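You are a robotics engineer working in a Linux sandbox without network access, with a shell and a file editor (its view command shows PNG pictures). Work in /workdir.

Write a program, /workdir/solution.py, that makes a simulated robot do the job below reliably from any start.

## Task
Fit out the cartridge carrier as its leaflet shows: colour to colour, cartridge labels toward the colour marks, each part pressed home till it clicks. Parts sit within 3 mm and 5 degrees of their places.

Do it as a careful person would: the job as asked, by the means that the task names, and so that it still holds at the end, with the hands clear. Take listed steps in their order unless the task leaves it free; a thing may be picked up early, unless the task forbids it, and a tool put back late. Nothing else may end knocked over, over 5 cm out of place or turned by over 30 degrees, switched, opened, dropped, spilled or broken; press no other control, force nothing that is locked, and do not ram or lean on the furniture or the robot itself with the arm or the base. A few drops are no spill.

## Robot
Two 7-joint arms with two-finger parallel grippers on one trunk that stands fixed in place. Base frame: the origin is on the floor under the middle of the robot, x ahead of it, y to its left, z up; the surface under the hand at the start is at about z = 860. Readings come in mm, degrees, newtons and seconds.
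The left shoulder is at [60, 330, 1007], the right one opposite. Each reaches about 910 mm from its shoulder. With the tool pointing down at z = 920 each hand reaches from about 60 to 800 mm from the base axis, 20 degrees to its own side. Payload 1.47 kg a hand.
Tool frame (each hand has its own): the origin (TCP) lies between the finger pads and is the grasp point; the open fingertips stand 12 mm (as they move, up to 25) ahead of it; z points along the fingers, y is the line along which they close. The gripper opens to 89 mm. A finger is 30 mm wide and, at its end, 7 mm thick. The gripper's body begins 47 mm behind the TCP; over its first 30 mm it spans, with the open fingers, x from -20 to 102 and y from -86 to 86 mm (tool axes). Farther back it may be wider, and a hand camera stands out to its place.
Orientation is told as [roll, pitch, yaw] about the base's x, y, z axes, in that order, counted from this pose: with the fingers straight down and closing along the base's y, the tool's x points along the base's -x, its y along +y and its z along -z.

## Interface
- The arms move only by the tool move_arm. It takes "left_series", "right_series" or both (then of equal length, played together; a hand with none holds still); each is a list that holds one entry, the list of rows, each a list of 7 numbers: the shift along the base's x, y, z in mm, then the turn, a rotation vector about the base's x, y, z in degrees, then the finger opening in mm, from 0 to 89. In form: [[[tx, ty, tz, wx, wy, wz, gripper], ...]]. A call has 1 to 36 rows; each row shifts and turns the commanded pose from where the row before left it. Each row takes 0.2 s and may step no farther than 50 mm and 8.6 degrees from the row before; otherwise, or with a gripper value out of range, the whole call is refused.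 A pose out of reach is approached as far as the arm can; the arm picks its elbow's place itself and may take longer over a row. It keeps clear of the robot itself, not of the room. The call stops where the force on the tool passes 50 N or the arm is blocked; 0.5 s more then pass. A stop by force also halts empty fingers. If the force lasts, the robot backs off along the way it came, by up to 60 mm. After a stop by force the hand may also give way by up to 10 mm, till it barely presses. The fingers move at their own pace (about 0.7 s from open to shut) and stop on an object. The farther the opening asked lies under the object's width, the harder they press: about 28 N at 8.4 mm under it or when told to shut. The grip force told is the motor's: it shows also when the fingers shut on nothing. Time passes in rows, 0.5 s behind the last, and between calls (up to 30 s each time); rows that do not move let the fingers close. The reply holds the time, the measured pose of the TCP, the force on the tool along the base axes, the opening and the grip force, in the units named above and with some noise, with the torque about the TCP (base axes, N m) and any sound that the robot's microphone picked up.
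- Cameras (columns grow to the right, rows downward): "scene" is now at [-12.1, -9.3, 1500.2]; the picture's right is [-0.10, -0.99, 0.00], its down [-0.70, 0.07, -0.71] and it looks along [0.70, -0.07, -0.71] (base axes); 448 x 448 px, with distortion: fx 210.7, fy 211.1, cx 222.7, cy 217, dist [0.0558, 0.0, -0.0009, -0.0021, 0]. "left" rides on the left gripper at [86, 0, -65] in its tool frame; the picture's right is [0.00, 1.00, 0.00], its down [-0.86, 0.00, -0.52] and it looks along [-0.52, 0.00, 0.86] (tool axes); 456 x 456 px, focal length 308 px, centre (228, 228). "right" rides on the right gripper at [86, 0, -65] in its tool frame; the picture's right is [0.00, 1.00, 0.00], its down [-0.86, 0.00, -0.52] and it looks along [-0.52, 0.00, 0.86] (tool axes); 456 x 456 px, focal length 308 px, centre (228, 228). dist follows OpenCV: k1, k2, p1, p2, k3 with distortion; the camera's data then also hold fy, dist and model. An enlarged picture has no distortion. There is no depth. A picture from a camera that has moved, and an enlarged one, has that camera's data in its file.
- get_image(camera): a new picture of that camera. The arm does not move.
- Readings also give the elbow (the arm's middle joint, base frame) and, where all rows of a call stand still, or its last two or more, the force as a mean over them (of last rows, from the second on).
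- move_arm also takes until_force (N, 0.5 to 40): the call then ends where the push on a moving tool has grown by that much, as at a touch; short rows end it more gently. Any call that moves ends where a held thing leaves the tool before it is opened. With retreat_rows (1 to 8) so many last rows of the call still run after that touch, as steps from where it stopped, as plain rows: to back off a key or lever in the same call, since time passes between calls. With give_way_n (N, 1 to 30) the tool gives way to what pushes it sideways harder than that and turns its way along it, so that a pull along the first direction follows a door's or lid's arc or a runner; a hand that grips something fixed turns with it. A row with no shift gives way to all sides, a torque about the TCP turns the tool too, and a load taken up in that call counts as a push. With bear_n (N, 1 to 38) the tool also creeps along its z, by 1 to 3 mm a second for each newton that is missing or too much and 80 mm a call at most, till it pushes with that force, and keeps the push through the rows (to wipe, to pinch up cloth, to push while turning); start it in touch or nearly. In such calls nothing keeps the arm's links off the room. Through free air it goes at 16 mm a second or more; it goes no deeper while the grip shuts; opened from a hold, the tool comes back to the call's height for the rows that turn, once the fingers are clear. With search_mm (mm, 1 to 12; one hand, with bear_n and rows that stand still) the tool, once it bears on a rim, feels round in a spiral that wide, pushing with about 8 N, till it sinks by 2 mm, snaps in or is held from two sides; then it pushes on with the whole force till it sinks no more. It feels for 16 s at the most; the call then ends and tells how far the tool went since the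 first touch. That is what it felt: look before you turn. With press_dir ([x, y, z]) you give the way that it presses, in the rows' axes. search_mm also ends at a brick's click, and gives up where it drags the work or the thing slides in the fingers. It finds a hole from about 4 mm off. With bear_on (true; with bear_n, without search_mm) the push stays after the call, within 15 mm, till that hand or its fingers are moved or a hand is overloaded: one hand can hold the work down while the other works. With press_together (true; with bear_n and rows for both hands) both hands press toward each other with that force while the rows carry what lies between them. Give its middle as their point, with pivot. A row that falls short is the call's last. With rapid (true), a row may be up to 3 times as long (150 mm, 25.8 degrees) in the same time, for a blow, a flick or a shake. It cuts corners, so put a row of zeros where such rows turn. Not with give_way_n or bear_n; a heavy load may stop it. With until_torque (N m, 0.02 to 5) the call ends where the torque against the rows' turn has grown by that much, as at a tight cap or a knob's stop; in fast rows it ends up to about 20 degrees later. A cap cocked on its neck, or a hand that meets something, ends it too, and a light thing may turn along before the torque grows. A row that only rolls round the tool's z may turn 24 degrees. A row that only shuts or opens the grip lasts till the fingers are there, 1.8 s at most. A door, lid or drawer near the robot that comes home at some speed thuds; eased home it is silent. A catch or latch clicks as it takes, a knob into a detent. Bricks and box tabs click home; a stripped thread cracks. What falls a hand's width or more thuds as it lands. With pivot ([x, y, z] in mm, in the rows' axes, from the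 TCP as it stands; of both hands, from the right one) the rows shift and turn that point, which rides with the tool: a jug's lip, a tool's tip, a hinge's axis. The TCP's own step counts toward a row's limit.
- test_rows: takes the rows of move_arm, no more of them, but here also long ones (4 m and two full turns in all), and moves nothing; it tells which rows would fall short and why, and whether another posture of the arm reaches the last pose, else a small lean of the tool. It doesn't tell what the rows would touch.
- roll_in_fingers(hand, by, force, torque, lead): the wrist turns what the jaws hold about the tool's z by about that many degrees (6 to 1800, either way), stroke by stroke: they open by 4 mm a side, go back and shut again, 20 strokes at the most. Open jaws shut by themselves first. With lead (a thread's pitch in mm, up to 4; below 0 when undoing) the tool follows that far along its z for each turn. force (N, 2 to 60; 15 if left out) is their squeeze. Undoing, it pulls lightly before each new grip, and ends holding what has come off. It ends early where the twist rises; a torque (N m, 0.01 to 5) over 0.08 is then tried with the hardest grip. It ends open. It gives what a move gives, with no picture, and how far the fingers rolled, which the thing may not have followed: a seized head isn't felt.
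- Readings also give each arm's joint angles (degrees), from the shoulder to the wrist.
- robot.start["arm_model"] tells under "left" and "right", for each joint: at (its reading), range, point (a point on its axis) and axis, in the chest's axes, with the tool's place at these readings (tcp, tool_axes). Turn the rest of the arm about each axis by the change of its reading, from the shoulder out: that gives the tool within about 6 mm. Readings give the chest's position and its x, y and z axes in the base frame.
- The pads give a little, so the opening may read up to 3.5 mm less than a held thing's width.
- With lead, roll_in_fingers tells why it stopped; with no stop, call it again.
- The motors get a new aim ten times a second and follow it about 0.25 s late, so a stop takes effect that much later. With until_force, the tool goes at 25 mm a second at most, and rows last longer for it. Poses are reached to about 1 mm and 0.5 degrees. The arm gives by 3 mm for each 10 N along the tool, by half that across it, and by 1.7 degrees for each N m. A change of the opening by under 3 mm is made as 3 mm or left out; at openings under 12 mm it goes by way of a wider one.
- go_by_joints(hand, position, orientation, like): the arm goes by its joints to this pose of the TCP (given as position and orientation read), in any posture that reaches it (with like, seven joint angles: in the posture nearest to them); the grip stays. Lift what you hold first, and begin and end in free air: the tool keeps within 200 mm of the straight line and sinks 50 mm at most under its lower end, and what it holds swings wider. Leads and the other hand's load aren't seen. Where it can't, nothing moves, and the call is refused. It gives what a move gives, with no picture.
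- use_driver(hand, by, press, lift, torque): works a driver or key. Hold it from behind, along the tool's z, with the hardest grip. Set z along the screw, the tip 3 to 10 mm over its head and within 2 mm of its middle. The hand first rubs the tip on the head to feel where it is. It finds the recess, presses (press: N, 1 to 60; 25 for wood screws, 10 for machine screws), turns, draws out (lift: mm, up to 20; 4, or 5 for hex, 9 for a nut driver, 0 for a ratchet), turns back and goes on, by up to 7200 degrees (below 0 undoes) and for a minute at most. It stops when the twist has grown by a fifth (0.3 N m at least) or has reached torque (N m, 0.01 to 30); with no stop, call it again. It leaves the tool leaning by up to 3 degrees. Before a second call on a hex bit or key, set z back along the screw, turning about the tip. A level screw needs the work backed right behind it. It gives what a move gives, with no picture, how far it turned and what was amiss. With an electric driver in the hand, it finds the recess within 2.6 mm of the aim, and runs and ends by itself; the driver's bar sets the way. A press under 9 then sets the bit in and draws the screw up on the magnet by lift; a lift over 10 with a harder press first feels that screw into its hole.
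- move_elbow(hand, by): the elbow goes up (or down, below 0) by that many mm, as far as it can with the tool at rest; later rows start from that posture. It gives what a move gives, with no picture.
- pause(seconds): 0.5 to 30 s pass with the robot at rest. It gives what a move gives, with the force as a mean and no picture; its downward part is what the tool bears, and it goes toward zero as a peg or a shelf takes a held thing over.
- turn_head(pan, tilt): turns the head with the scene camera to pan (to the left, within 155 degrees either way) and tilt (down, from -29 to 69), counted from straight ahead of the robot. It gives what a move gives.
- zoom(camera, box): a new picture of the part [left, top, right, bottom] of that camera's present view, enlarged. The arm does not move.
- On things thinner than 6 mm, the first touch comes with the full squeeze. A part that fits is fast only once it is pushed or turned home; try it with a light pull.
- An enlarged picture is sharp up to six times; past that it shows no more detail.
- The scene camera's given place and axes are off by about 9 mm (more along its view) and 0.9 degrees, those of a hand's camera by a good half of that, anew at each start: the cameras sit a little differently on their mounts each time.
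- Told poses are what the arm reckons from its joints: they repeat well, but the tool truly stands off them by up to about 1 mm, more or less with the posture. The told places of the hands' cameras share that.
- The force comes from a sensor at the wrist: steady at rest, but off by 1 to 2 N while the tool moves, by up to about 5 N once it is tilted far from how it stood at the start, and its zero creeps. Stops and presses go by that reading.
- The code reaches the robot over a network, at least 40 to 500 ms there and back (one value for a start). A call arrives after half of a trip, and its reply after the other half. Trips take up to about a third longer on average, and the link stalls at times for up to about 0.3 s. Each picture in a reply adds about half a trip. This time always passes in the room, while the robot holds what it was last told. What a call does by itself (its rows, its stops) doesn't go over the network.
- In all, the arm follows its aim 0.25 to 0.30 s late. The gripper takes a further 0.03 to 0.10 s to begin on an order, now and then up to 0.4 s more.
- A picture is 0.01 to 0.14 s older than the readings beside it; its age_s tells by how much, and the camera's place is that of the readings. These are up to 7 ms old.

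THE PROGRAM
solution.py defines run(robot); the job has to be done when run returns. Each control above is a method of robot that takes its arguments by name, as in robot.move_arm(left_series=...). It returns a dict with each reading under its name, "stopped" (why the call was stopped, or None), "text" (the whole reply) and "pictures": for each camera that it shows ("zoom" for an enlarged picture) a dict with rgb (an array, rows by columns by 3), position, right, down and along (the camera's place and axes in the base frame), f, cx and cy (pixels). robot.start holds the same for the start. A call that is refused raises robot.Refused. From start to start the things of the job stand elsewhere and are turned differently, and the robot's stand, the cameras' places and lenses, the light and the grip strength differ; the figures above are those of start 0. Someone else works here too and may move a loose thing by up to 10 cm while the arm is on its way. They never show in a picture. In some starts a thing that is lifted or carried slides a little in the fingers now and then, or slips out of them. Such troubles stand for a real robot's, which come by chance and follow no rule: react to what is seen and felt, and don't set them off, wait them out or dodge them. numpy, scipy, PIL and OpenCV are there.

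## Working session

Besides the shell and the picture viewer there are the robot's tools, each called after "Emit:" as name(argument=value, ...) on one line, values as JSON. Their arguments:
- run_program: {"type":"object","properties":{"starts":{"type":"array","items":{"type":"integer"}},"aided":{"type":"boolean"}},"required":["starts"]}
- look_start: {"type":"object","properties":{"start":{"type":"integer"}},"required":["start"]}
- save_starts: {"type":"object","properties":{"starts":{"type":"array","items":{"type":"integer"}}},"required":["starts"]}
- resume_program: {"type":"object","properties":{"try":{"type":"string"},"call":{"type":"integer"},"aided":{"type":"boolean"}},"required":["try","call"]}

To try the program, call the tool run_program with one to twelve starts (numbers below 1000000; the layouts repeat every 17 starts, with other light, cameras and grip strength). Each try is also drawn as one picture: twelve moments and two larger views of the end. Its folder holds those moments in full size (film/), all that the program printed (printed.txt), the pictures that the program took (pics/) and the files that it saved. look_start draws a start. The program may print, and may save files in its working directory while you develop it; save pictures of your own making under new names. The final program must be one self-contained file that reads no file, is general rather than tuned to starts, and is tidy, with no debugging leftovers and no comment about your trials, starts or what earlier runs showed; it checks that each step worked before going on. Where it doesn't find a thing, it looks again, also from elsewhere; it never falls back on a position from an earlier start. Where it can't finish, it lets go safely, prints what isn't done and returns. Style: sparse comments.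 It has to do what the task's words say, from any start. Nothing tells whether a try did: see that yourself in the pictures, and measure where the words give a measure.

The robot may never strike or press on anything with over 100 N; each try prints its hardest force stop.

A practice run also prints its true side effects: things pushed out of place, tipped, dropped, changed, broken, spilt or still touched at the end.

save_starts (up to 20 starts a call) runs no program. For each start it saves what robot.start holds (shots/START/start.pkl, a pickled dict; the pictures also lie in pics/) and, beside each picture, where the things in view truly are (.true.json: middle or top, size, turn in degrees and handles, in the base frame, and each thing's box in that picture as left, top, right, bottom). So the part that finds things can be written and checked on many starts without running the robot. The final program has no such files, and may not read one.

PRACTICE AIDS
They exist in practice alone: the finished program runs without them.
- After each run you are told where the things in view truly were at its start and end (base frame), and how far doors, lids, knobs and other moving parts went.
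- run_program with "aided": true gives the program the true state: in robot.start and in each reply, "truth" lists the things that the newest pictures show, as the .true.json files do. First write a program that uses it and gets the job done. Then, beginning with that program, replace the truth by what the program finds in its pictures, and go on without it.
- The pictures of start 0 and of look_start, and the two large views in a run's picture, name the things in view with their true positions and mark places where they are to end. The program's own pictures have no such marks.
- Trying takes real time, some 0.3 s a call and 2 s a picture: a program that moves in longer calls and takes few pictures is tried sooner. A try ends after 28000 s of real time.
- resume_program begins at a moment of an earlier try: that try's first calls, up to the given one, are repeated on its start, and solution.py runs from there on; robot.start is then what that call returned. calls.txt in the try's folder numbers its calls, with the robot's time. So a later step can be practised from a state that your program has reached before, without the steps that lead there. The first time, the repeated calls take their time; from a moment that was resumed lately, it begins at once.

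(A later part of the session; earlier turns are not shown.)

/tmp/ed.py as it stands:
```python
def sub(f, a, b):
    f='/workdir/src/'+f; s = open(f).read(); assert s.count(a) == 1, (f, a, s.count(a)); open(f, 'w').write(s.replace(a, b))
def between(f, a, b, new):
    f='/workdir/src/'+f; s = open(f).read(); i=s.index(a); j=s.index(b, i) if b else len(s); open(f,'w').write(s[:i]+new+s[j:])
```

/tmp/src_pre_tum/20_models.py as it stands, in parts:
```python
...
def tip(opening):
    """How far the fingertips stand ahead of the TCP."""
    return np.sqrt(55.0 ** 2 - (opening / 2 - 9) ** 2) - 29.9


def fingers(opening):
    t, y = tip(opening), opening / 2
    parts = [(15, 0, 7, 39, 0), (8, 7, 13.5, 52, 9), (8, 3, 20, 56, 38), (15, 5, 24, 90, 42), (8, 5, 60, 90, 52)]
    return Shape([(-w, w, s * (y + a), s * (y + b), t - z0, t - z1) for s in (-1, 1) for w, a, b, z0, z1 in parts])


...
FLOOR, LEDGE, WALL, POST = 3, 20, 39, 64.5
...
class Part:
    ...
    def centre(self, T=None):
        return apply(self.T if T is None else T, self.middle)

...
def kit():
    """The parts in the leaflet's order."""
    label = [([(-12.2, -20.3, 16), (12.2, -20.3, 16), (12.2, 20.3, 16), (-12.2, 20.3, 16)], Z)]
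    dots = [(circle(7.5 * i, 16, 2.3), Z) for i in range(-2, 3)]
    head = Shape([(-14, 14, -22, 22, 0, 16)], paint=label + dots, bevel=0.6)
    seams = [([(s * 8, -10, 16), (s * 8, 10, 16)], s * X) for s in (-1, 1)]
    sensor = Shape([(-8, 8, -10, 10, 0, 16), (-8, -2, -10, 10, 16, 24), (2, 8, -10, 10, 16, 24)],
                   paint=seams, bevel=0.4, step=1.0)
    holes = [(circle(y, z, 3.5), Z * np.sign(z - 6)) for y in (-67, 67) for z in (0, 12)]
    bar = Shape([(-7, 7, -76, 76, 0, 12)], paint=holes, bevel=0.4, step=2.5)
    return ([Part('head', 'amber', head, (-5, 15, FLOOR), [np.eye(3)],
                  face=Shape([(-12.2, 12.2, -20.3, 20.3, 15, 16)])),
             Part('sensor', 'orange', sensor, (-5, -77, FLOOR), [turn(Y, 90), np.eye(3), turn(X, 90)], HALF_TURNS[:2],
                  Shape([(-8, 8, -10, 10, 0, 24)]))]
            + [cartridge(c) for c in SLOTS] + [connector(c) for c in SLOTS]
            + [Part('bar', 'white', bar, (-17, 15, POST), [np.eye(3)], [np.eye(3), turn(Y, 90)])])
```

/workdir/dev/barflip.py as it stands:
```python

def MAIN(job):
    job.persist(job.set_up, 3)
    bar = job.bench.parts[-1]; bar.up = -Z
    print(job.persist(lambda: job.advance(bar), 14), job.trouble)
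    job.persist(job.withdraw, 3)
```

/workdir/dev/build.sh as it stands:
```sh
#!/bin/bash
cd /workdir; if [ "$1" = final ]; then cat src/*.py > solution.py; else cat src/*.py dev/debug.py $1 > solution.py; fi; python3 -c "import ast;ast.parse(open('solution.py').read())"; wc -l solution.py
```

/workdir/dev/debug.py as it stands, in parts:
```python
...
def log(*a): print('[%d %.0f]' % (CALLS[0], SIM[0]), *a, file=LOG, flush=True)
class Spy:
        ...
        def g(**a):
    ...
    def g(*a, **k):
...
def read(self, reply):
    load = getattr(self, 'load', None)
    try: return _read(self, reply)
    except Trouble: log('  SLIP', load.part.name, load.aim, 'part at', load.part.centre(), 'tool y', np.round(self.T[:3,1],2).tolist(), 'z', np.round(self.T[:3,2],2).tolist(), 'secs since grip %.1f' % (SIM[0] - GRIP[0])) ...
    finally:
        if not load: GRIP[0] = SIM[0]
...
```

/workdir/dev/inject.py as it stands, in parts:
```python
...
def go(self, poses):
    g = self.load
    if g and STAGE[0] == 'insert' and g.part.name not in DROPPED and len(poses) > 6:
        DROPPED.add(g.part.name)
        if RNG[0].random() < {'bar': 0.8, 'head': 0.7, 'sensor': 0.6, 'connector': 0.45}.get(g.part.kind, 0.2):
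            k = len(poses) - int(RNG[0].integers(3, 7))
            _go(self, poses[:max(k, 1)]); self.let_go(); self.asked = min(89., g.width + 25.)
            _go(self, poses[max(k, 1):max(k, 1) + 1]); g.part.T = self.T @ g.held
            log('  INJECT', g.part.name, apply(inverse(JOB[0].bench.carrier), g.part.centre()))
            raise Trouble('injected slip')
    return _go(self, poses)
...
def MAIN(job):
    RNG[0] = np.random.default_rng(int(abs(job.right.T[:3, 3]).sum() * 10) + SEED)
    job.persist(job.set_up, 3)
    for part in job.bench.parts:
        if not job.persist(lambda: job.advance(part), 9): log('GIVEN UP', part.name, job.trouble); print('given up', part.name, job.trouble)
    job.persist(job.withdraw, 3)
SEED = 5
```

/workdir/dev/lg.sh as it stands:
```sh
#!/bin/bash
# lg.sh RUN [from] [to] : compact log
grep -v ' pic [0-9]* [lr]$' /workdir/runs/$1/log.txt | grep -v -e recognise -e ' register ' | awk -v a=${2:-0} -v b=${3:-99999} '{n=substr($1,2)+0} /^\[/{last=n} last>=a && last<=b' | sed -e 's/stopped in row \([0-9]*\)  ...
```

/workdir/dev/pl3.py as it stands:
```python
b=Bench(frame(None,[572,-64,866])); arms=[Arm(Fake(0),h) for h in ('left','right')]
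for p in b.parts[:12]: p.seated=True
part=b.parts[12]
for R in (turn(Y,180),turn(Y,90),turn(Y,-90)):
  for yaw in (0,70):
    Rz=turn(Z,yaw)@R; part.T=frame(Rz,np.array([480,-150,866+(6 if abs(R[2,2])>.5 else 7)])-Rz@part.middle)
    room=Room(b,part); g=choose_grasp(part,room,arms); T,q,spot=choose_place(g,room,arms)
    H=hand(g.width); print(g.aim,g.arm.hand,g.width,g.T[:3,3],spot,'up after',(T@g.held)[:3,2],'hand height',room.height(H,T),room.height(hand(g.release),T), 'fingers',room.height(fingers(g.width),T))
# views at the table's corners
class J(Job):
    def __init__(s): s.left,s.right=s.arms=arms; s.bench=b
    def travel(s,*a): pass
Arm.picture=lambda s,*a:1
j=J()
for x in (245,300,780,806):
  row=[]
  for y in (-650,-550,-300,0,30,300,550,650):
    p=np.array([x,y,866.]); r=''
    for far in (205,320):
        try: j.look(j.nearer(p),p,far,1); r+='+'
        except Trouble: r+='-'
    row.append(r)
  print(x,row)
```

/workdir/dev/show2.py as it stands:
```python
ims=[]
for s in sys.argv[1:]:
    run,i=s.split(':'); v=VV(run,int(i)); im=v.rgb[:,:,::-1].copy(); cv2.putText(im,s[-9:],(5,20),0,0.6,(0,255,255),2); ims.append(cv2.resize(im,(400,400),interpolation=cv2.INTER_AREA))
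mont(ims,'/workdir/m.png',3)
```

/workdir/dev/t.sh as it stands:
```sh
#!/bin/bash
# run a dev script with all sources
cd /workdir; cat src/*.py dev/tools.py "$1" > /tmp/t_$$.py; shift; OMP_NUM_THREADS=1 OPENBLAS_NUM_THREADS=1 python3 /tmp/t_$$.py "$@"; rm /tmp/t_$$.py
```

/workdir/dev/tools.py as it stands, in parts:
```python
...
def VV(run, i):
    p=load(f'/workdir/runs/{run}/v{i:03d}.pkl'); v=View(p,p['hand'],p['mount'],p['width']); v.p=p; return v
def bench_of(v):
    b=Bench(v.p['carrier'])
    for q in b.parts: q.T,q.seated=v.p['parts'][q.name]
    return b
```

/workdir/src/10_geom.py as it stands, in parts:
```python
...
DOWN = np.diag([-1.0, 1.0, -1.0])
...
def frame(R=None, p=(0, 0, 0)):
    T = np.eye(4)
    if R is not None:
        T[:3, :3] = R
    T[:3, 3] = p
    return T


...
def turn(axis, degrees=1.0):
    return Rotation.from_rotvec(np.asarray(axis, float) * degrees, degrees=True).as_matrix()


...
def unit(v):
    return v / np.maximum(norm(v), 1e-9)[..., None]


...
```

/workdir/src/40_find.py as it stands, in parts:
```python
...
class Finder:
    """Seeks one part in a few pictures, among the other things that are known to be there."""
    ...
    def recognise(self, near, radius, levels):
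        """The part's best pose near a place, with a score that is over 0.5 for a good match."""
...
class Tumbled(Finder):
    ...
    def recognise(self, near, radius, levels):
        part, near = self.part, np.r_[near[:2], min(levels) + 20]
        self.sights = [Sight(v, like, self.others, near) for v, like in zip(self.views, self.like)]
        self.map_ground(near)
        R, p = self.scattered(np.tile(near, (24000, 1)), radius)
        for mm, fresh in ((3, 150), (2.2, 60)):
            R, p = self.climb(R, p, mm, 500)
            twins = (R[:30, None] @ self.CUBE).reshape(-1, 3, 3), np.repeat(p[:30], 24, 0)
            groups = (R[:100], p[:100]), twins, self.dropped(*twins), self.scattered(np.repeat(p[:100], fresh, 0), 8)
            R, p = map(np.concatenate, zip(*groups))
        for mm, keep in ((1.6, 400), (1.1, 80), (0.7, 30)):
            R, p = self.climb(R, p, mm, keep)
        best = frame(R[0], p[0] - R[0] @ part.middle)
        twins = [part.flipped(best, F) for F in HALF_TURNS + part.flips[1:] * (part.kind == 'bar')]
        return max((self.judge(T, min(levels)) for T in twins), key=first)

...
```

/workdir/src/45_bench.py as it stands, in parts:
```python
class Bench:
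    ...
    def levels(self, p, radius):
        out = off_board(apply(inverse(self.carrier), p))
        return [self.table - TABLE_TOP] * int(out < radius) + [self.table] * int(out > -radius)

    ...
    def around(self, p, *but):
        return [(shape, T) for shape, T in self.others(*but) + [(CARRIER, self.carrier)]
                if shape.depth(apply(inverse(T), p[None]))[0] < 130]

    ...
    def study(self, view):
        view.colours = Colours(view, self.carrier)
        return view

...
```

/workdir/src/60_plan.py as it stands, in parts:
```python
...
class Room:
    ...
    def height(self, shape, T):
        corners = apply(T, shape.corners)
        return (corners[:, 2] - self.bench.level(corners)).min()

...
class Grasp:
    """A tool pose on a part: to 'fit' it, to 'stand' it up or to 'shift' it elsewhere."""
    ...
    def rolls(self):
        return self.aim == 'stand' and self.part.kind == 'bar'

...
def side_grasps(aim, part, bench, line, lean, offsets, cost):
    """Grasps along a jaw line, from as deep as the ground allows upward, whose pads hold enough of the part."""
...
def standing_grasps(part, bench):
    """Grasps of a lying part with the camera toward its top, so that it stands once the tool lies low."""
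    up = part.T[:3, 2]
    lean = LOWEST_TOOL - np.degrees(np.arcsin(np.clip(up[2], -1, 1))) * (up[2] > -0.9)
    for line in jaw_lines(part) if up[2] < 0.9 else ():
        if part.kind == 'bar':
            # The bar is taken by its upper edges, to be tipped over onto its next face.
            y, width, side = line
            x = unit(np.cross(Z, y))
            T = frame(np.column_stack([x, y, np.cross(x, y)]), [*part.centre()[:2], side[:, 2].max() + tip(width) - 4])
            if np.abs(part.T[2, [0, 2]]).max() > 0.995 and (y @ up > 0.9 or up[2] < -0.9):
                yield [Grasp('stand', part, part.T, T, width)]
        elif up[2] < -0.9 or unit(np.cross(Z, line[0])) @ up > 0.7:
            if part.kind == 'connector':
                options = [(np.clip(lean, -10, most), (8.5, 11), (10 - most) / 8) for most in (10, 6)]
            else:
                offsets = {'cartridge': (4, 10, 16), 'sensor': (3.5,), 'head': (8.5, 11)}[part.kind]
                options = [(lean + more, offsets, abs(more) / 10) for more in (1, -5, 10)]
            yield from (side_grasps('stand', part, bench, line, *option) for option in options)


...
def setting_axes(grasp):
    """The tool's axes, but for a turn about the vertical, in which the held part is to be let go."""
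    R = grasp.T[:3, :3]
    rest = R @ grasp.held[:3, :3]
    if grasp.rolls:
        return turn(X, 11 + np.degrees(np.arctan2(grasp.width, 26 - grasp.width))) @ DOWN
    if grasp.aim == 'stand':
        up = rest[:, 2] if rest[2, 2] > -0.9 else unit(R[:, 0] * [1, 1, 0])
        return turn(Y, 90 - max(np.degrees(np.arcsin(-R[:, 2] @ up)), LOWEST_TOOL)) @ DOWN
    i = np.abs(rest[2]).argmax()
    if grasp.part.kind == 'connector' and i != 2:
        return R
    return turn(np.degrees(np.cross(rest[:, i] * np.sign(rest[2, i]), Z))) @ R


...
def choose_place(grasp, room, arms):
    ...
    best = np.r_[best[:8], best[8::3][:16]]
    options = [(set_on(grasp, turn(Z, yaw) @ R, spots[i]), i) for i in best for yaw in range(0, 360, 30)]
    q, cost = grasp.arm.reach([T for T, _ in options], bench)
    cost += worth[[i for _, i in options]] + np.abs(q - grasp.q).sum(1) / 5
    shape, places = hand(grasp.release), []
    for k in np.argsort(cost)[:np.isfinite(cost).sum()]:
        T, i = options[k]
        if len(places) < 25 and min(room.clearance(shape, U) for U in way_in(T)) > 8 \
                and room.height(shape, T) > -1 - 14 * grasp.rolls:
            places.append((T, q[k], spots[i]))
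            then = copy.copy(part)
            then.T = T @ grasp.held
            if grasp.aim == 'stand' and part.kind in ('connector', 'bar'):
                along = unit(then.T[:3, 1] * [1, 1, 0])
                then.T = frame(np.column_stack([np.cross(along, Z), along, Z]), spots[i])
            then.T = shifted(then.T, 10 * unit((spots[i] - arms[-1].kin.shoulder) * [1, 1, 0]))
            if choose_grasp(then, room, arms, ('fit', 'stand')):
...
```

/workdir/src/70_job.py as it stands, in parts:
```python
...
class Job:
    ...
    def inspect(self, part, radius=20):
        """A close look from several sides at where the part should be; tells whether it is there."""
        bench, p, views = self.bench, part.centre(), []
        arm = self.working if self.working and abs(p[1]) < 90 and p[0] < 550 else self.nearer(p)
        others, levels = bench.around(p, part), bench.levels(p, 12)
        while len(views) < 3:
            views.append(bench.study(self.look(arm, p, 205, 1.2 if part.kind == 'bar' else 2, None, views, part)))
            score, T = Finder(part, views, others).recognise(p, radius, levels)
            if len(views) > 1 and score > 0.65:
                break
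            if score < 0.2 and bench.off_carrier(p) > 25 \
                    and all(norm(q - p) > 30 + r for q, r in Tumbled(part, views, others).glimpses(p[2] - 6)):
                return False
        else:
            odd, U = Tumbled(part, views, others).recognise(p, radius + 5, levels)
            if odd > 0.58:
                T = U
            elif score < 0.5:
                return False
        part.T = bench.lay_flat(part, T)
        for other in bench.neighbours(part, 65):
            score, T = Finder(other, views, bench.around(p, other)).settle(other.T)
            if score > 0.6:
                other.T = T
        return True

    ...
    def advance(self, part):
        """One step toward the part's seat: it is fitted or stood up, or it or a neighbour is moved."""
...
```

```bash
cd /workdir && for r in 66 77; do echo == $r; grep -E "inspect|\] pick|PRESS|TROUBLE|SLIP|shove|choose_place" runs/025_start$r/log.txt | cut -c1-150 | head -48; done
```

```text
== 66
[54 168]   inspect white bar True pic 20 [ 471.1 -115.6  872.9] [-0.0, -0.0, -1.0] true-est [-0.1 -0.4 -0.9] tilt 0/180
[54 168]   choose_place -> (T[323.2 -89.5 883.3] z[-0.43, -0.75, -0.49], [ 0.3  0.2  0.1  2.3  1.2  1.2 -0.8], [ 311.5 -109.8  860.9])
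[54 168] pick <stand white bar left w14 o28 at [ 471.1 -115.6  900. ] lean 0 yaw 115>
[78 226]   inspect white bar True pic 24 [ 309.7 -110.3  866.9] [-0.0, -0.0, -1.0] true-est [ 0.3 -0.7 -0.9] tilt 0/180
[78 226]   choose_place -> (T[ 323.2 -149.5  883.3] z[-0.43, -0.75, -0.49], [ 0.4  0.2  0.2  2.1  1.2  1.1 -0.7], [ 311.5 -169.8  860.9])
[78 226] pick <stand white bar left w14 o28 at [ 309.7 -110.3  894. ] lean 0 yaw 150>
[86 248] TROUBLE in pick the grip missed
[94 272]   inspect white bar True pic 28 [309.7 -43.8 866.9] [0.0, 0.0, -1.0] true-est [-11.7   6.8  -0.9] tilt 0/180
[94 272]   choose_place -> (T[ 323.2 -149.5  883.3] z[-0.43, -0.75, -0.49], [ 0.4  0.2  0.2  2.1  1.2  1.1 -0.7], [ 311.5 -169.8  860.9])
[94 272] pick <stand white bar left w14 o28 at [309.7 -43.8 894. ] lean 0 yaw 151>
[104 309]   SLIP white bar stand part at [ 308.9 -112.1  901.6] tool y [-0.42, -0.74, 0.53] z [-0.26, -0.46, -0.85] secs since grip 3.3
[104 309] TROUBLE in travel it slipped out of the fingers
[114 335]   inspect white bar True pic 33 [321.7 -41.5 866.9] [-0.0, -0.0, -1.0] true-est [-0.7 -1.5 -0.9] tilt 0/180
[114 335]   choose_place -> (T[ 323.2 -149.5  883.3] z[-0.43, -0.75, -0.49], [ 0.4  0.2  0.2  2.1  1.2  1.1 -0.7], [ 311.5 -169.8  860.9])
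[114 335] pick <stand white bar left w14 o28 at [321.7 -41.5 894. ] lean 0 yaw 150>
[135 385]   inspect white bar True pic 37 [ 308.3 -172.6  866.9] [0.0, 0.0, -1.0] true-est [-0.3 -0.4 -0.9] tilt 0/180
[135 385]   choose_place -> (T[ 323.3 -209.5  883.3] z[-0.43, -0.75, -0.49], [ 0.4  0.4  0.4  2.   1.2  1.  -0.6], [ 311.5 -229.8  860.9])
[135 385] pick <stand white bar left w14 o28 at [ 308.3 -172.6  894. ] lean 0 yaw 151>
[159 442]   inspect white bar True pic 41 [ 310.6 -229.4  866.9] [0.0, 0.0, -1.0] true-est [ 0.4 -0.6 -0.9] tilt 0/180
[159 442]   choose_place -> (T[ 323.3 -269.5  883.3] z[-0.43, -0.75, -0.49], [ 0.4  0.5  0.5  1.9  1.1  0.9 -0.5], [ 311.5 -289.8  860.9])
[159 442] pick <stand white bar left w14 o28 at [ 310.6 -229.4  894. ] lean 0 yaw 150>
[183 499]   inspect white bar True pic 45 [ 309.1 -293.5  866.9] [0.0, 0.0, -1.0] true-est [-0.1 -0.5 -0.9] tilt 0/180
[183 499]   choose_place -> (T[ 323.3 -329.5  883.3] z[-0.43, -0.75, -0.49], [ 0.4  0.7  0.7  1.7  1.   0.7 -0.4], [ 311.5 -349.8  860.9])
[183 499] pick <stand white bar left w14 o28 at [ 309.1 -293.5  894. ] lean 0 yaw 150>
[193 526]   SLIP white bar stand part at [ 312.1 -350.4  910.7] tool y [-0.25, -0.43, 0.87] z [-0.43, -0.75, -0.49] secs since grip 4.5
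[193 526] TROUBLE in travel it slipped out of the fingers
[208 570]   inspect white bar True pic 51 [ 296.7 -369.   868.2] [-0.5, -0.8, 0.3] true-est [ 1.3  1.  -1.2] tilt 90/71
[208 570]   choose_place -> (T[311.3 130.3 892.8] z[0.0, -0.01, -1.0], [ 0.5 -0.5  0.1  2.5  0.1  1.1  0.5], [311.4 130.2 860.9])
[208 570] pick <shift white bar left w12 o26 at [ 301.2 -362.5  891.8] lean 19 yaw 145>
[230 636]   inspect white bar True pic 56 [313.4 132.7 867.9] [-0.1, -1.0, -0.0] true-est [-0.4  0.3 -0.9] tilt 90/90
[230 636]   choose_place -> (T[330.4 179.2 887.4] z[-0.68, 0.39, -0.62], [0.6 0.6 0.1 1.4 0.8 1.5 2.6], [311.4 190.2 860.9])
[230 636] pick <stand white bar right w12 o26 at [313.4 132.7 895.9] lean 0 yaw 175>
[252 703]   inspect white bar True pic 60 [317.  188.5 866.9] [0.0, -0.0, 1.0] 
[252 703] pick <fit white bar right w14 o28 at [313.8 182.8 893. ] lean 0 yaw -120>
[272 748]   PRESS white bar False off goal [ 0.2  0.5  0.4 -0.3 -1.2  0.1]
[286 772]   PRESS white bar False off goal [-0.2  0.6  0.1 -0.4 -1.3 -0.1]
[300 795]   PRESS white bar False off goal [ 0.   0.6 -0.1 -0.1 -1.4 -0.1]
[303 799] TROUBLE in insert it does not go home
[303 799]   choose_place -> (T[306.7 187.4 892.4] z[-0.02, -0.01, -1.0], [ 0.9  0.4  0.2  1.6 -0.1  1.2  0.6], [311.4 190.2 860.9])
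[314 829]   inspect white bar True pic 70 [312.9 190.8 866.9] [0.0, 0.0, -1.0] true-est [-0.9  0.2 -0.9] tilt 180/180
[314 829]   choose_place -> (T[323.1 229.8 883.3] z[-0.43, 0.75, -0.49], [0.5 0.4 0.3 2.  1.2 1.  2.5], [311.3 250.2 860.9])
[314 829] pick <stand white bar right w14 o28 at [312.9 190.8 894. ] lean 0 yaw -150>
[336 886]   inspect white bar True pic 74 [310.1 255.6 866.9] [0.0, 0.0, -1.0] true-est [-0.1 -0.6 -0.9] tilt 180/180
[336 886]   choose_place -> (T[323.2  49.8 883.3] z[-0.43, 0.75, -0.49], [0.3 0.1 0.  2.3 1.1 1.3 2.3], [311.4  70.2 860.9])
[336 886] pick <stand white bar right w14 o28 at [310.1 255.6 894. ] lean 0 yaw -150>
[362 948]   inspect white bar True pic 78 [307.9  79.3 866.9] [0.0, -0.0, -1.0] true-est [ 0.1 -0.3 -0.9] tilt 180/180
[362 948]   choose_place -> (T[323.2 -10.2 883.3] z[-0.43, 0.75, -0.49], [ 0.3  0.1 -0.   2.4  1.   1.4  2.3], [311.4  10.2 860.9])
[362 948] pick <stand white bar right w14 o28 at [307.9  79.3 894. ] lean 0 yaw -150>
== 77
[56 175]   inspect white bar True pic 20 [448.9 -18.6 872.3] [-0.0, 0.0, -1.0] true-est [ 1.1 -0.4 -0.3] tilt 0/180
[56 175]   choose_place -> (T[ 322.1 -268.9  882.8] z[-0.43, -0.75, -0.49], [ 0.6  0.3  0.   1.9 -0.4  1.9  1.3], [ 310.3 -289.3  860.3])
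[56 175] pick <stand white bar right w14 o28 at [448.9 -18.6 899.4] lean 0 yaw -103>
[79 234]   inspect white bar True pic 25 [ 297.  -308.5  869.7] [-0.5, -0.8, 0.3] true-est [ 2.   1.5 -2.7] tilt 90/70
[79 234]   choose_place -> (T[ 311.  -259.   890.9] z[-0.01, -0.0, -1.0], [ 1.   0.6  0.2  1.2 -0.1  1.4  0.2], [ 310.3 -259.3  860.3])
[79 234] pick <shift white bar left w12 o26 at [ 301.4 -301.   891.5] lean 20 yaw 149>
[101 309]   inspect white bar True pic 30 [ 314.5 -258.3  867.3] [-0.9, -0.5, 0.0] true-est [ 0.5  0.3 -0.3] tilt 90/90
[101 309]   choose_place -> (T[332.6  40.7 886.8] z[-0.78, 0.0, -0.62], [ 0.3  0.6  0.2  1.5  0.3  1.9 -1. ], [310.6  40.7 860.3])
[101 309] pick <stand white bar left w12 o26 at [ 314.5 -258.3  895.4] lean 0 yaw 119>
[123 370]   inspect white bar True pic 34 [315.8  41.2 866.3] [0.0, -0.0, 1.0] true-est [ 0.2 -0.2 -0.3] tilt 0/0
[123 370] pick <fit white bar right w14 o28 at [315.8  34.7 892.4] lean 0 yaw -90>
[141 413]   PRESS white bar True off goal [-0.1 -0.1  1.2 -0.4 -0.1  0.1]
```

```bash
cd /workdir && W=200 dev/lg.sh 025_start66 56 76 | head -20; W=200 dev/lg.sh 025_start66 124 133 | head; W=200 dev/lg.sh 025_start66 240 250 | head -8; dev/t.sh dev/show2.py 025_start66:22 025_start66:35 025_start66:39 025_start66:58 025_start66:51 025_start77:25
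```

```text
[63 191] put_down <stand white bar left w14 o28 at [ 471.1 -115.6 900. ] lean 0 yaw 115> T[323.2 -89.5 883.3] z[-0.43, -0.75, -0.49] [ 0.3 0.2 0.1 2.3 1.2 1.2 -0.8] [ 311.5 -109.8 860.9]
[65 195] held pic 22 0.74 [0.7 0.2 0.6] [ 0.1 -0.7 0. ] true-est [-0.8 0.9 0.1] tilt 61/119
[66 198] move l uf4 [323.3 -89. 890.3] F [ 0.2 -0.5 1. ] w 14.0 g 28.4 | TOUCH
[70 204] locate white bar
[73 215] by_joints left [ 330. 420. 1120.9]
[125 361] held pic 35 0.74 [0.9 0.3 0.8] [ 0.1 -0.7 -0.2] true-est [-0.8 0.6 -0.8] tilt 60/120
[126 364] move l uf4 [ 323.8 -147.7 890.2] F [-0.2 -0.1 0.2] w 14.0 g 27.7 | TOUCH
[130 370] locate white bar
[241 676] held pic 58 0.77 [0.6 0.3 0.5] [ 0.1 -0.4 0.4] true-est [ 0.6 0.5 -1.1] tilt 141/39
[243 682] move r uf3 [331.5 179.1 887.4] F [0.7 0.2 1.1] w 12.0 g 28.0 | TOUCH
[247 688] locate white bar
```

View /workdir/m.png

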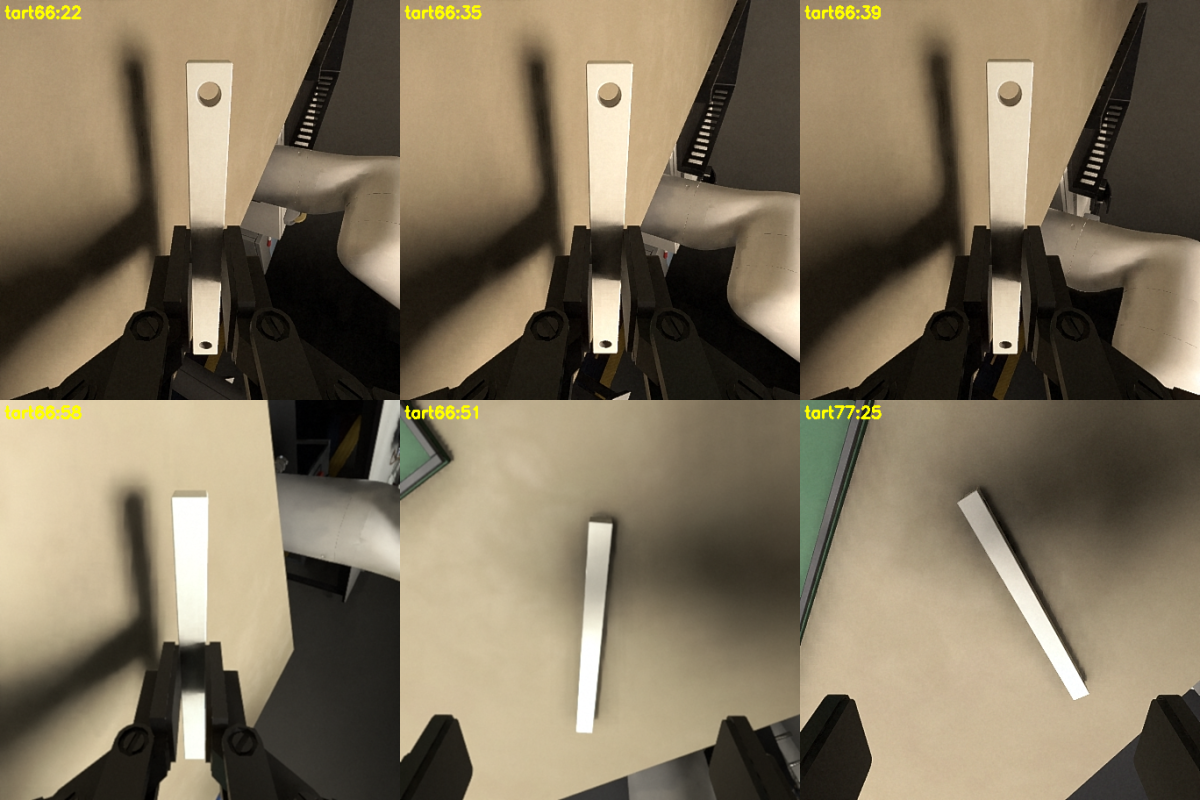

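```bash
cd /workdir && awk -F'[][ ]' '$2>=78 && $2<=100' runs/025_start66/log.txt | cut -c1-170; dev/t.sh dev/show2.py 025_start66:24 025_start66:25 025_start66:26 025_start66:27 025_start66:28 025_start66:29
```

```text
[78 226]    pic 24 r
[78 226]   recognise -> (1.03, T[ 309.6 -110.5  859.5] z[0.02, 0.03, 1.0])
[78 226]   inspect white bar True pic 24 [ 309.7 -110.3  866.9] [-0.0, -0.0, -1.0] true-est [ 0.3 -0.7 -0.9] tilt 0/180
[78 226]   choose_place -> (T[ 323.2 -149.5  883.3] z[-0.43, -0.75, -0.49], [ 0.4  0.2  0.2  2.1  1.2  1.1 -0.7], [ 311.5 -169.8  860.9])
[78 226] pick <stand white bar left w14 o28 at [ 309.7 -110.3  894. ] lean 0 yaw 150>
[81 238]    pic 25 l
[86 248] TROUBLE in pick the grip missed
[86 248] recover
[87 249] locate white bar
[90 259]    pic 26 r
[90 259]   recognise -> (-1.00, None)
[92 265]    pic 27 r
[92 265]   recognise -> (-1.00, None)
[94 272]    pic 28 r
[94 272]   recognise -> (-1.00, None)
[94 272]   tumbled white bar pic 28 3 0.86 [309.7 -43.8 867.3] true-est [-11.7   6.8  -1.3] tilt 0/177
[94 272]   inspect white bar True pic 28 [309.7 -43.8 866.9] [0.0, 0.0, -1.0] true-est [-11.7   6.8  -0.9] tilt 0/180
[94 272]   choose_place -> (T[ 323.2 -149.5  883.3] z[-0.43, -0.75, -0.49], [ 0.4  0.2  0.2  2.1  1.2  1.1 -0.7], [ 311.5 -169.8  860.9])
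[94 272] pick <stand white bar left w14 o28 at [309.7 -43.8 894. ] lean 0 yaw 151>
[97 296]    pic 29 l
```

View /workdir/m.png

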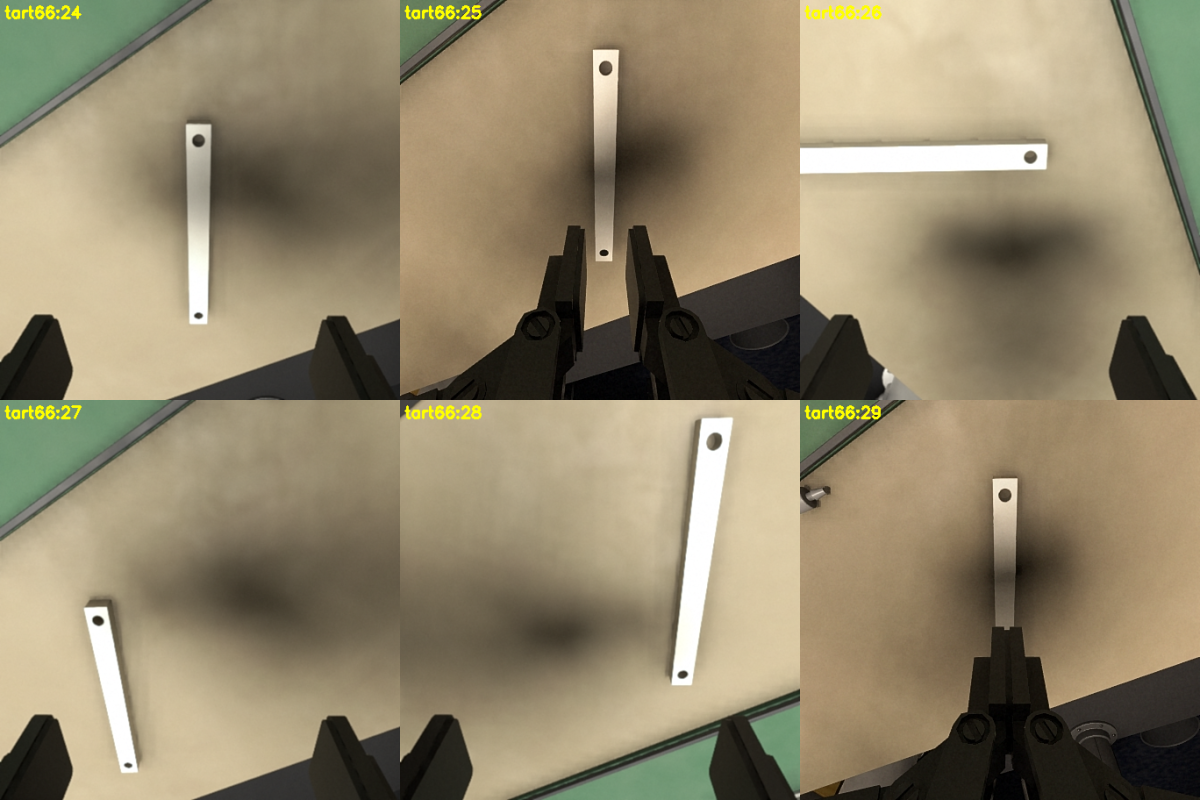

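```bash
cd /workdir && python3 - <<'E'
exec(open('/tmp/ed.py').read())
f='60_plan.py'
sub(f,"return self.aim == 'stand' and self.part.kind == 'bar'","return self.aim == 'stand' and self.part.kind == 'bar' and self.width < 13")
between(f,"        if part.kind == 'bar':\n            # The bar is taken","        elif up[2] < -0.9 or",'''        if part.kind == 'bar' and up[2] < -0.99:
            # Upside down, the bar is taken by one end and turned end over end.
            yield from (side_grasps('stand', part, bench, line, angle, (-50,), 0) for angle in (-63, -56))
        elif part.kind == 'bar':
            # On its side, it is taken by its upper edges and tipped over onto its underside.
            y, width, side = line
            x = unit(np.cross(Z, y))
            T = frame(np.column_stack([x, y, np.cross(x, y)]), [*part.centre()[:2], side[:, 2].max() + tip(width) - 4])
            if abs(part.T[2, 0]) > 0.995 and y @ up > 0.9:
                yield [Grasp('stand', part, part.T, T, width)]
''')
sub(f,'''    if grasp.rolls:
        return turn(X, 11 + np.degrees(np.arctan2(grasp.width, 26 - grasp.width))) @ DOWN
''','''    if grasp.aim == 'stand' and grasp.part.kind == 'bar':
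        return (turn(X, 51.5) if grasp.rolls else turn(Y, -68)) @ DOWN
''')
sub(f,"> -1 - 14 * grasp.rolls:","> -1 - 4 * grasp.rolls:")
sub('20_models.py',"(-17, 15, POST), [np.eye(3)], [np.eye(3), turn(Y, 90)])])","(-17, 15, POST), [np.eye(3), turn(Y, 90)])])")
sub('40_find.py',"HALF_TURNS + part.flips[1:] * (part.kind == 'bar')","HALF_TURNS + part.rests[1:] * (part.kind == 'bar')")
sub('70_job.py','''            if odd > 0.58:
                T = U
''','''            if odd > 0.58:
                p = part.centre(U)
                score, T = Finder(part, views, others).recognise(p, 20, bench.levels(p, 12))
                T = T if score > 0.65 else U
''')
s=open('dev/pl3.py').read(); open('dev/pl3.py','w').write(s[:s.index('# views')].replace("'fingers',room.height(fingers(g.width),T))","'pick height',room.height(H,g.T),T[:3,3])"))
E
dev/t.sh dev/pl3.py
cat > /tmp/b.py <<'E'
for run,N in (('025_start66',51),('025_start77',25),('025_start66',56),('025_start77',30),('025_start66',24),('025_start77',34),('025_start66',20),('025_start77',20),('025_start66',70)):
    vs=[VV(run,N-1),VV(run,N)]; b=bench_of(vs[0]); part=b.parts[-1]; p=part.centre(); [b.study(v) for v in vs]
    f=Finder(part,vs,b.around(p,part)); G=[]; _s=f.settle
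    def st(T): r=_s(T); G.append('%.2f/%.0f'%(r[0],np.degrees(np.arccos(abs(r[1][2,2]))))); return r
    f.settle=st; s,T=f.recognise(p,20,b.levels(p,12)); print(run,N,G)
E
dev/t.sh /tmp/b.py
```

```text
stand right 14.0 [ 480.   -220.78  893.95] [ 312. -229.  860.] up after [-0.72  0.41  0.56] hand height 27.944768665386846 27.944768665386846 pick height 1.5 [ 362.04 -257.89  972.77]
shift right 14.0 [ 480.   -150.    892.56] [312. -49. 860.] up after [-0.  0. -1.] hand height 1.5 2.048552892994053 pick height 1.5 [312.   -49.   886.56]
stand right 12.0 [ 480.   -150.    901.02] [ 312. -199.  860.] up after [-0.31 -0.54  0.78] hand height -0.9073035275135908 -2.5178311057148903 pick height 10.0 [ 322.96 -180.01  886.49]
stand right 12.0 [ 480.   -150.    901.02] [ 312. -199.  860.] up after [-0.31 -0.54  0.78] hand height -0.9073035275137045 -2.517831105715004 pick height 10.0 [ 322.96 -180.01  886.49]
stand left 12.0 [ 480.   -150.    901.02] [312. -79. 860.] up after [-0.62  0.    0.78] hand height -0.9073035275135908 -2.5178311057148903 pick height 10.0 [333.93 -79.   886.49]
stand right 12.0 [ 480.   -150.    901.02] [ 312. -199.  860.] up after [-0.31 -0.54  0.78] hand height -0.9073035275137045 -2.517831105715004 pick height 10.0 [ 322.96 -180.01  886.49]
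025_start66 51 ['0.93/86', '0.41/9']
025_start77 25 ['0.88/88', '0.35/1']
025_start66 56 ['1.09/90', '0.45/10']
025_start77 30 ['1.17/90', '0.44/2']
025_start66 24 ['1.03/2', '0.52/78']
025_start77 34 ['0.21/87', '1.03/1']
025_start66 20 ['1.15/1', '0.46/80']
025_start77 20 ['0.58/87', '1.01/2']
025_start66 70 ['0.64/80', '1.15/0']
```

```bash
cd /workdir && sed -i 's/else turn(Y, -68))/else turn(Y, -72))/' src/60_plan.py && dev/t.sh dev/pl3.py | head -1 && dev/build.sh dev/barflip.py
```

```text
stand right 14.0 [ 480.   -220.78  893.95] [ 312. -229.  860.] up after [-0.68  0.39  0.62] hand height 15.456709921033394 15.456709921033394 pick height 1.5 [ 364.72 -259.44  965.84]
2086 solution.py
```

Emit:
run_program(starts=[66,77], aided=true)

```text
start 66: the program ran to its end; ended at 432 s after 176 calls; force stops 0; side effects: none; picture: runs/026_start66/film.png
truly, at the start (base frame, mm): print head middle [493.0, -323.0, 874.0], turned -105.0 degrees; strip sensor middle [690.0, -100.0, 868.0], turned -136.0 degrees; black cartridge middle [575.0, 140.0, 879.0], turned -50.0 degrees; grey cartridge middle [460.0, 97.0, 875.0], turned -100.0 degrees; blue cartridge middle [505.0, 166.0, 875.0], turned -105.0 degrees; pink cartridge middle [601.0, 210.0, 892.0], turned -95.0 degrees; yellow cartridge middle [601.0, 90.0, 892.0], turned -90.0 degrees; black tube connector middle [453.0, -316.0, 872.0], turned -54.0 degrees; grey tube connector middle [412.0, 35.0, 866.0], turned 179.0 degrees; blue tube connector middle [572.0, -336.0, 872.0], turned -164.0 degrees; pink tube connector middle [636.0, -50.0, 872.0], turned -72.0 degrees; yellow tube connector middle [501.0, 9.0, 872.0], turned 136.0 degrees; clamp bar middle [471.0,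 -116.0, 872.0], turned -65.0 degrees; carrier body middle [571.0, -65.0, 903.0], turned -90.0 degrees; green job board middle [546.0, -50.0, 867.0], turned -90.0 degrees
truly, at the end (base frame, mm): print head middle [493.0, -323.0, 874.0], turned -105.0 degrees; strip sensor middle [690.0, -100.0, 868.0], turned -136.0 degrees; black cartridge middle [575.0, 140.0, 879.0], turned -48.0 degrees; grey cartridge middle [460.0, 98.0, 875.0], turned -96.0 degrees; blue cartridge middle [505.0, 166.0, 875.0], turned -101.0 degrees; pink cartridge middle [601.0, 210.0, 892.0], turned -95.0 degrees; yellow cartridge middle [601.0, 90.0, 892.0], turned -90.0 degrees; black tube connector middle [452.0, -316.0, 872.0], turned -118.0 degrees; grey tube connector middle [412.0, 35.0, 866.0], turned 179.0 degrees; pink tube connector middle [635.0, -50.0, 872.0], turned -136.0 degrees; yellow tube connector middle [501.0, 8.0, 872.0], turned -160.0 degrees; clamp bar middle [554.0, -50.0, 937.0], turned -90.0 degrees; teal t-shirt middle [558.0, 380.0, 882.0], its own corners (two of the hem, then the upper outer ends) [[507.0, 357.0, 863.0], [562.0, 386.0, 862.0], [590.0, 318.0, 861.0], [514.0, 495.0, 861.0]], the middle of its top edge [603.0, 415.0, 862.0], 22% lying open; folded teal t-shirt middle [561.0, -495.0, 891.0], turned -89.0 degrees; folded teal t-shirt middle [571.0, -491.0, 870.0], turned -91.0 degrees
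True None
seated 1 calls 176 sim 432.0 real 312

start 77: the program ran to its end; ended at 472 s after 179 calls; force stops 0; side effects: none; picture: runs/026_start77/film.png
truly, at the start (base frame, mm): print head middle [549.0, -299.0, 874.0], turned 2.0 degrees; strip sensor middle [491.0, -148.0, 874.0], turned -111.0 degrees; black cartridge middle [635.0, 4.0, 879.0], turned -5.0 degrees; grey cartridge middle [460.0, 179.0, 875.0], turned 168.0 degrees; blue cartridge middle [536.0, 189.0, 875.0], turned 3.0 degrees; pink cartridge middle [612.0, 170.0, 875.0], turned 176.0 degrees; yellow cartridge middle [614.0, 101.0, 875.0], turned 77.0 degrees; black tube connector middle [645.0, -121.0, 872.0], turned -9.0 degrees; grey tube connector middle [437.0, -203.0, 872.0], turned 155.0 degrees; blue tube connector middle [554.0, -220.0, 872.0], turned 84.0 degrees; pink tube connector middle [653.0, -202.0, 872.0], turned -116.0 degrees; yellow tube connector middle [404.0, -87.0, 866.0], turned -25.0 degrees; clamp bar middle [450.0, -19.0, 872.0], turned -103.0 degrees; green job board middle [546.0, -50.0, 867.0], turned -90.0 degrees; carrier body middle [571.0, -65.0, 903.0], turned -90.0 degrees
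truly, at the end (base frame, mm): print head middle [549.0, -299.0, 874.0], turned 2.0 degrees; strip sensor middle [491.0, -148.0, 874.0], turned -111.0 degrees; black cartridge middle [635.0, 4.0, 879.0], turned -4.0 degrees; grey cartridge middle [461.0, 179.0, 875.0], turned 168.0 degrees; blue cartridge middle [536.0, 189.0, 875.0], turned 3.0 degrees; pink cartridge middle [612.0, 170.0, 875.0], turned 176.0 degrees; yellow cartridge middle [614.0, 101.0, 875.0], turned 73.0 degrees; yellow tube connector middle [404.0, -87.0, 866.0], turned -25.0 degrees; clamp bar middle [555.0, -49.0, 937.0], turned 90.0 degrees; teal t-shirt middle [558.0, 380.0, 882.0], its own corners (two of the hem, then the upper outer ends) [[507.0, 357.0, 863.0], [562.0, 386.0, 862.0], [590.0, 318.0, 861.0], [514.0, 495.0, 861.0]], the middle of its top edge [603.0, 415.0, 862.0], 22% lying open; folded teal t-shirt middle [561.0, -494.0, 891.0], turned -89.0 degrees; folded teal t-shirt middle [571.0, -490.0, 870.0], turned -91.0 degrees
True None
seated 1 calls 179 sim 472.1 real 324
```

```bash
cd /workdir && for r in 66 77; do echo == $r; grep -E "inspect|\] pick|PRESS|TROUBLE|SLIP|shove|heard" runs/026_start$r/log.txt | cut -c1-150 | head -30; done
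```

```text
== 66
[54 175]   inspect white bar True pic 20 [ 471.1 -115.8  872.7] [-0.0, -0.0, -1.0] true-est [-0.1 -0.2 -0.7] tilt 0/180
[54 175] pick <stand white bar right w14 o28 at [ 501.4 -179.8  894.6] lean 56 yaw -65>
[73 224]   inspect white bar True pic 24 [ 323.5 -206.5  866.7] [0.0, 0.0, 1.0] true-est [-0.5 -0.5 -0.7] tilt 180/0
[73 224] pick <fit white bar right w14 o28 at [ 317.8 -203.3  892.8] lean 0 yaw 151>
[92 264]   PRESS white bar False off goal [ 0.1  0.7  0.7 -0.3 -1.1 -0.1]
[106 287]   PRESS white bar False off goal [-0.5  0.8  0.5 -0.  -1.2  0.1]
[120 310]   PRESS white bar False off goal [-0.2  0.5  0.4 -0.3 -1.6 -0. ]
[123 314] TROUBLE in insert it does not go home
[134 338]   inspect white bar True pic 34 [312.3 -79.5 866.7] [0.0, -0.0, -1.0] true-est [-0.3 -0.5 -0.7] tilt 180/180
[134 338] pick <stand white bar right w14 o28 at [383.1 -78.9 888.6] lean 56 yaw 0>
[153 385]   inspect white bar True pic 38 [ 328.6 -169.   866.7] [-0.0, 0.0, 1.0] true-est [-0.6  0.  -0.7] tilt 0/0
[153 385] pick <fit white bar right w14 o28 at [ 322.1 -169.1  892.8] lean 0 yaw -180>
[171 421]    move r {'bear_n': 23, 'press_dir': [0, 0, -1], 'give_way_n': 2} [554.3 -42.6 965.1] F [ 0.1 -0.7 21.2] w 14.0 g 28.3 | heard: snap
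[172 422]   PRESS white bar True off goal [-0.7 -1.2  1.8 -0.4 -0.4 -0.1]
== 77
[53 179]   inspect white bar True pic 20 [449.5 -18.7 872.4] [-0.0, 0.0, -1.0] true-est [ 0.5 -0.3 -0.4] tilt 0/180
[53 179] pick <stand white bar left w14 o28 at [464.9  50.4 894.4] lean 56 yaw 77>
[72 230]   inspect white bar True pic 24 [324.2  49.2 866.4] [-0.0, -0.0, 1.0] true-est [-0.2 -0.2 -0.4] tilt 180/0
[72 230] pick <fit white bar right w14 o28 at [318.6  45.9 892.5] lean 0 yaw -150>
[92 278]   PRESS white bar False off goal [ 0.7  1.   0.6 -0.3 -1.1 -0. ]
[106 302]   PRESS white bar False off goal [ 0.1  0.7  0.2 -0.5 -1.1 -0.1]
[120 326]   PRESS white bar False off goal [ 0.2  0.7 -0.   0.3 -0.9  0.1]
[123 331] TROUBLE in insert it does not go home
[134 356]   inspect white bar True pic 34 [310.8  71.3 866.4] [0.0, -0.0, -1.0] 
[134 356] pick <stand white bar left w14 o28 at [372.  106.9 888.4] lean 56 yaw 30>
[154 414]   inspect white bar True pic 38 [328.3  19.6 866.4] [-0.0, 0.0, 1.0] true-est [ 0.7  0.4 -0.4] tilt 0/0
[154 414] pick <fit white bar right w14 o28 at [322.7  16.5 892.5] lean 0 yaw -151>
[174 460]    move r {'bear_n': 23, 'press_dir': [0, 0, -1], 'give_way_n': 2} [554.6 -42.6 963.6] F [-1.5 -1.3 22.6] w 14.0 g 28.1 | heard: snap
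[175 462]   PRESS white bar True off goal [-0.1  0.1  0.6 -0.3 -0.4 -0.2]
```

```bash
cd /workdir && python3 - <<'E'
s=open('dev/inject.py').read()
s=s.replace("{'bar': 0.8, 'head': 0.7, 'sensor': 0.6, 'connector': 0.45}.get(g.part.kind, 0.2)","{'bar': 0.6, 'head': 0.6, 'sensor': 0.6, 'connector': 0.5}.get(g.part.kind, 0.35)")
s=s.replace("job.advance(part), 9): log('GIVEN UP', part.name, job.trouble); print('given up', part.name, job.trouble)","job.advance(part), 14):\n            log('GIVEN UP', part.name, job.trouble); print('given up', part.name, job.trouble)\n            if part.kind != 'connector': break")
s=s.replace("SEED = 5","SEED = 11")
open('dev/inject.py','w').write(s)
E
dev/build.sh dev/inject.py; rm -rf /tmp/src_027; cp -r src /tmp/src_027
```

```text
2109 solution.py
```

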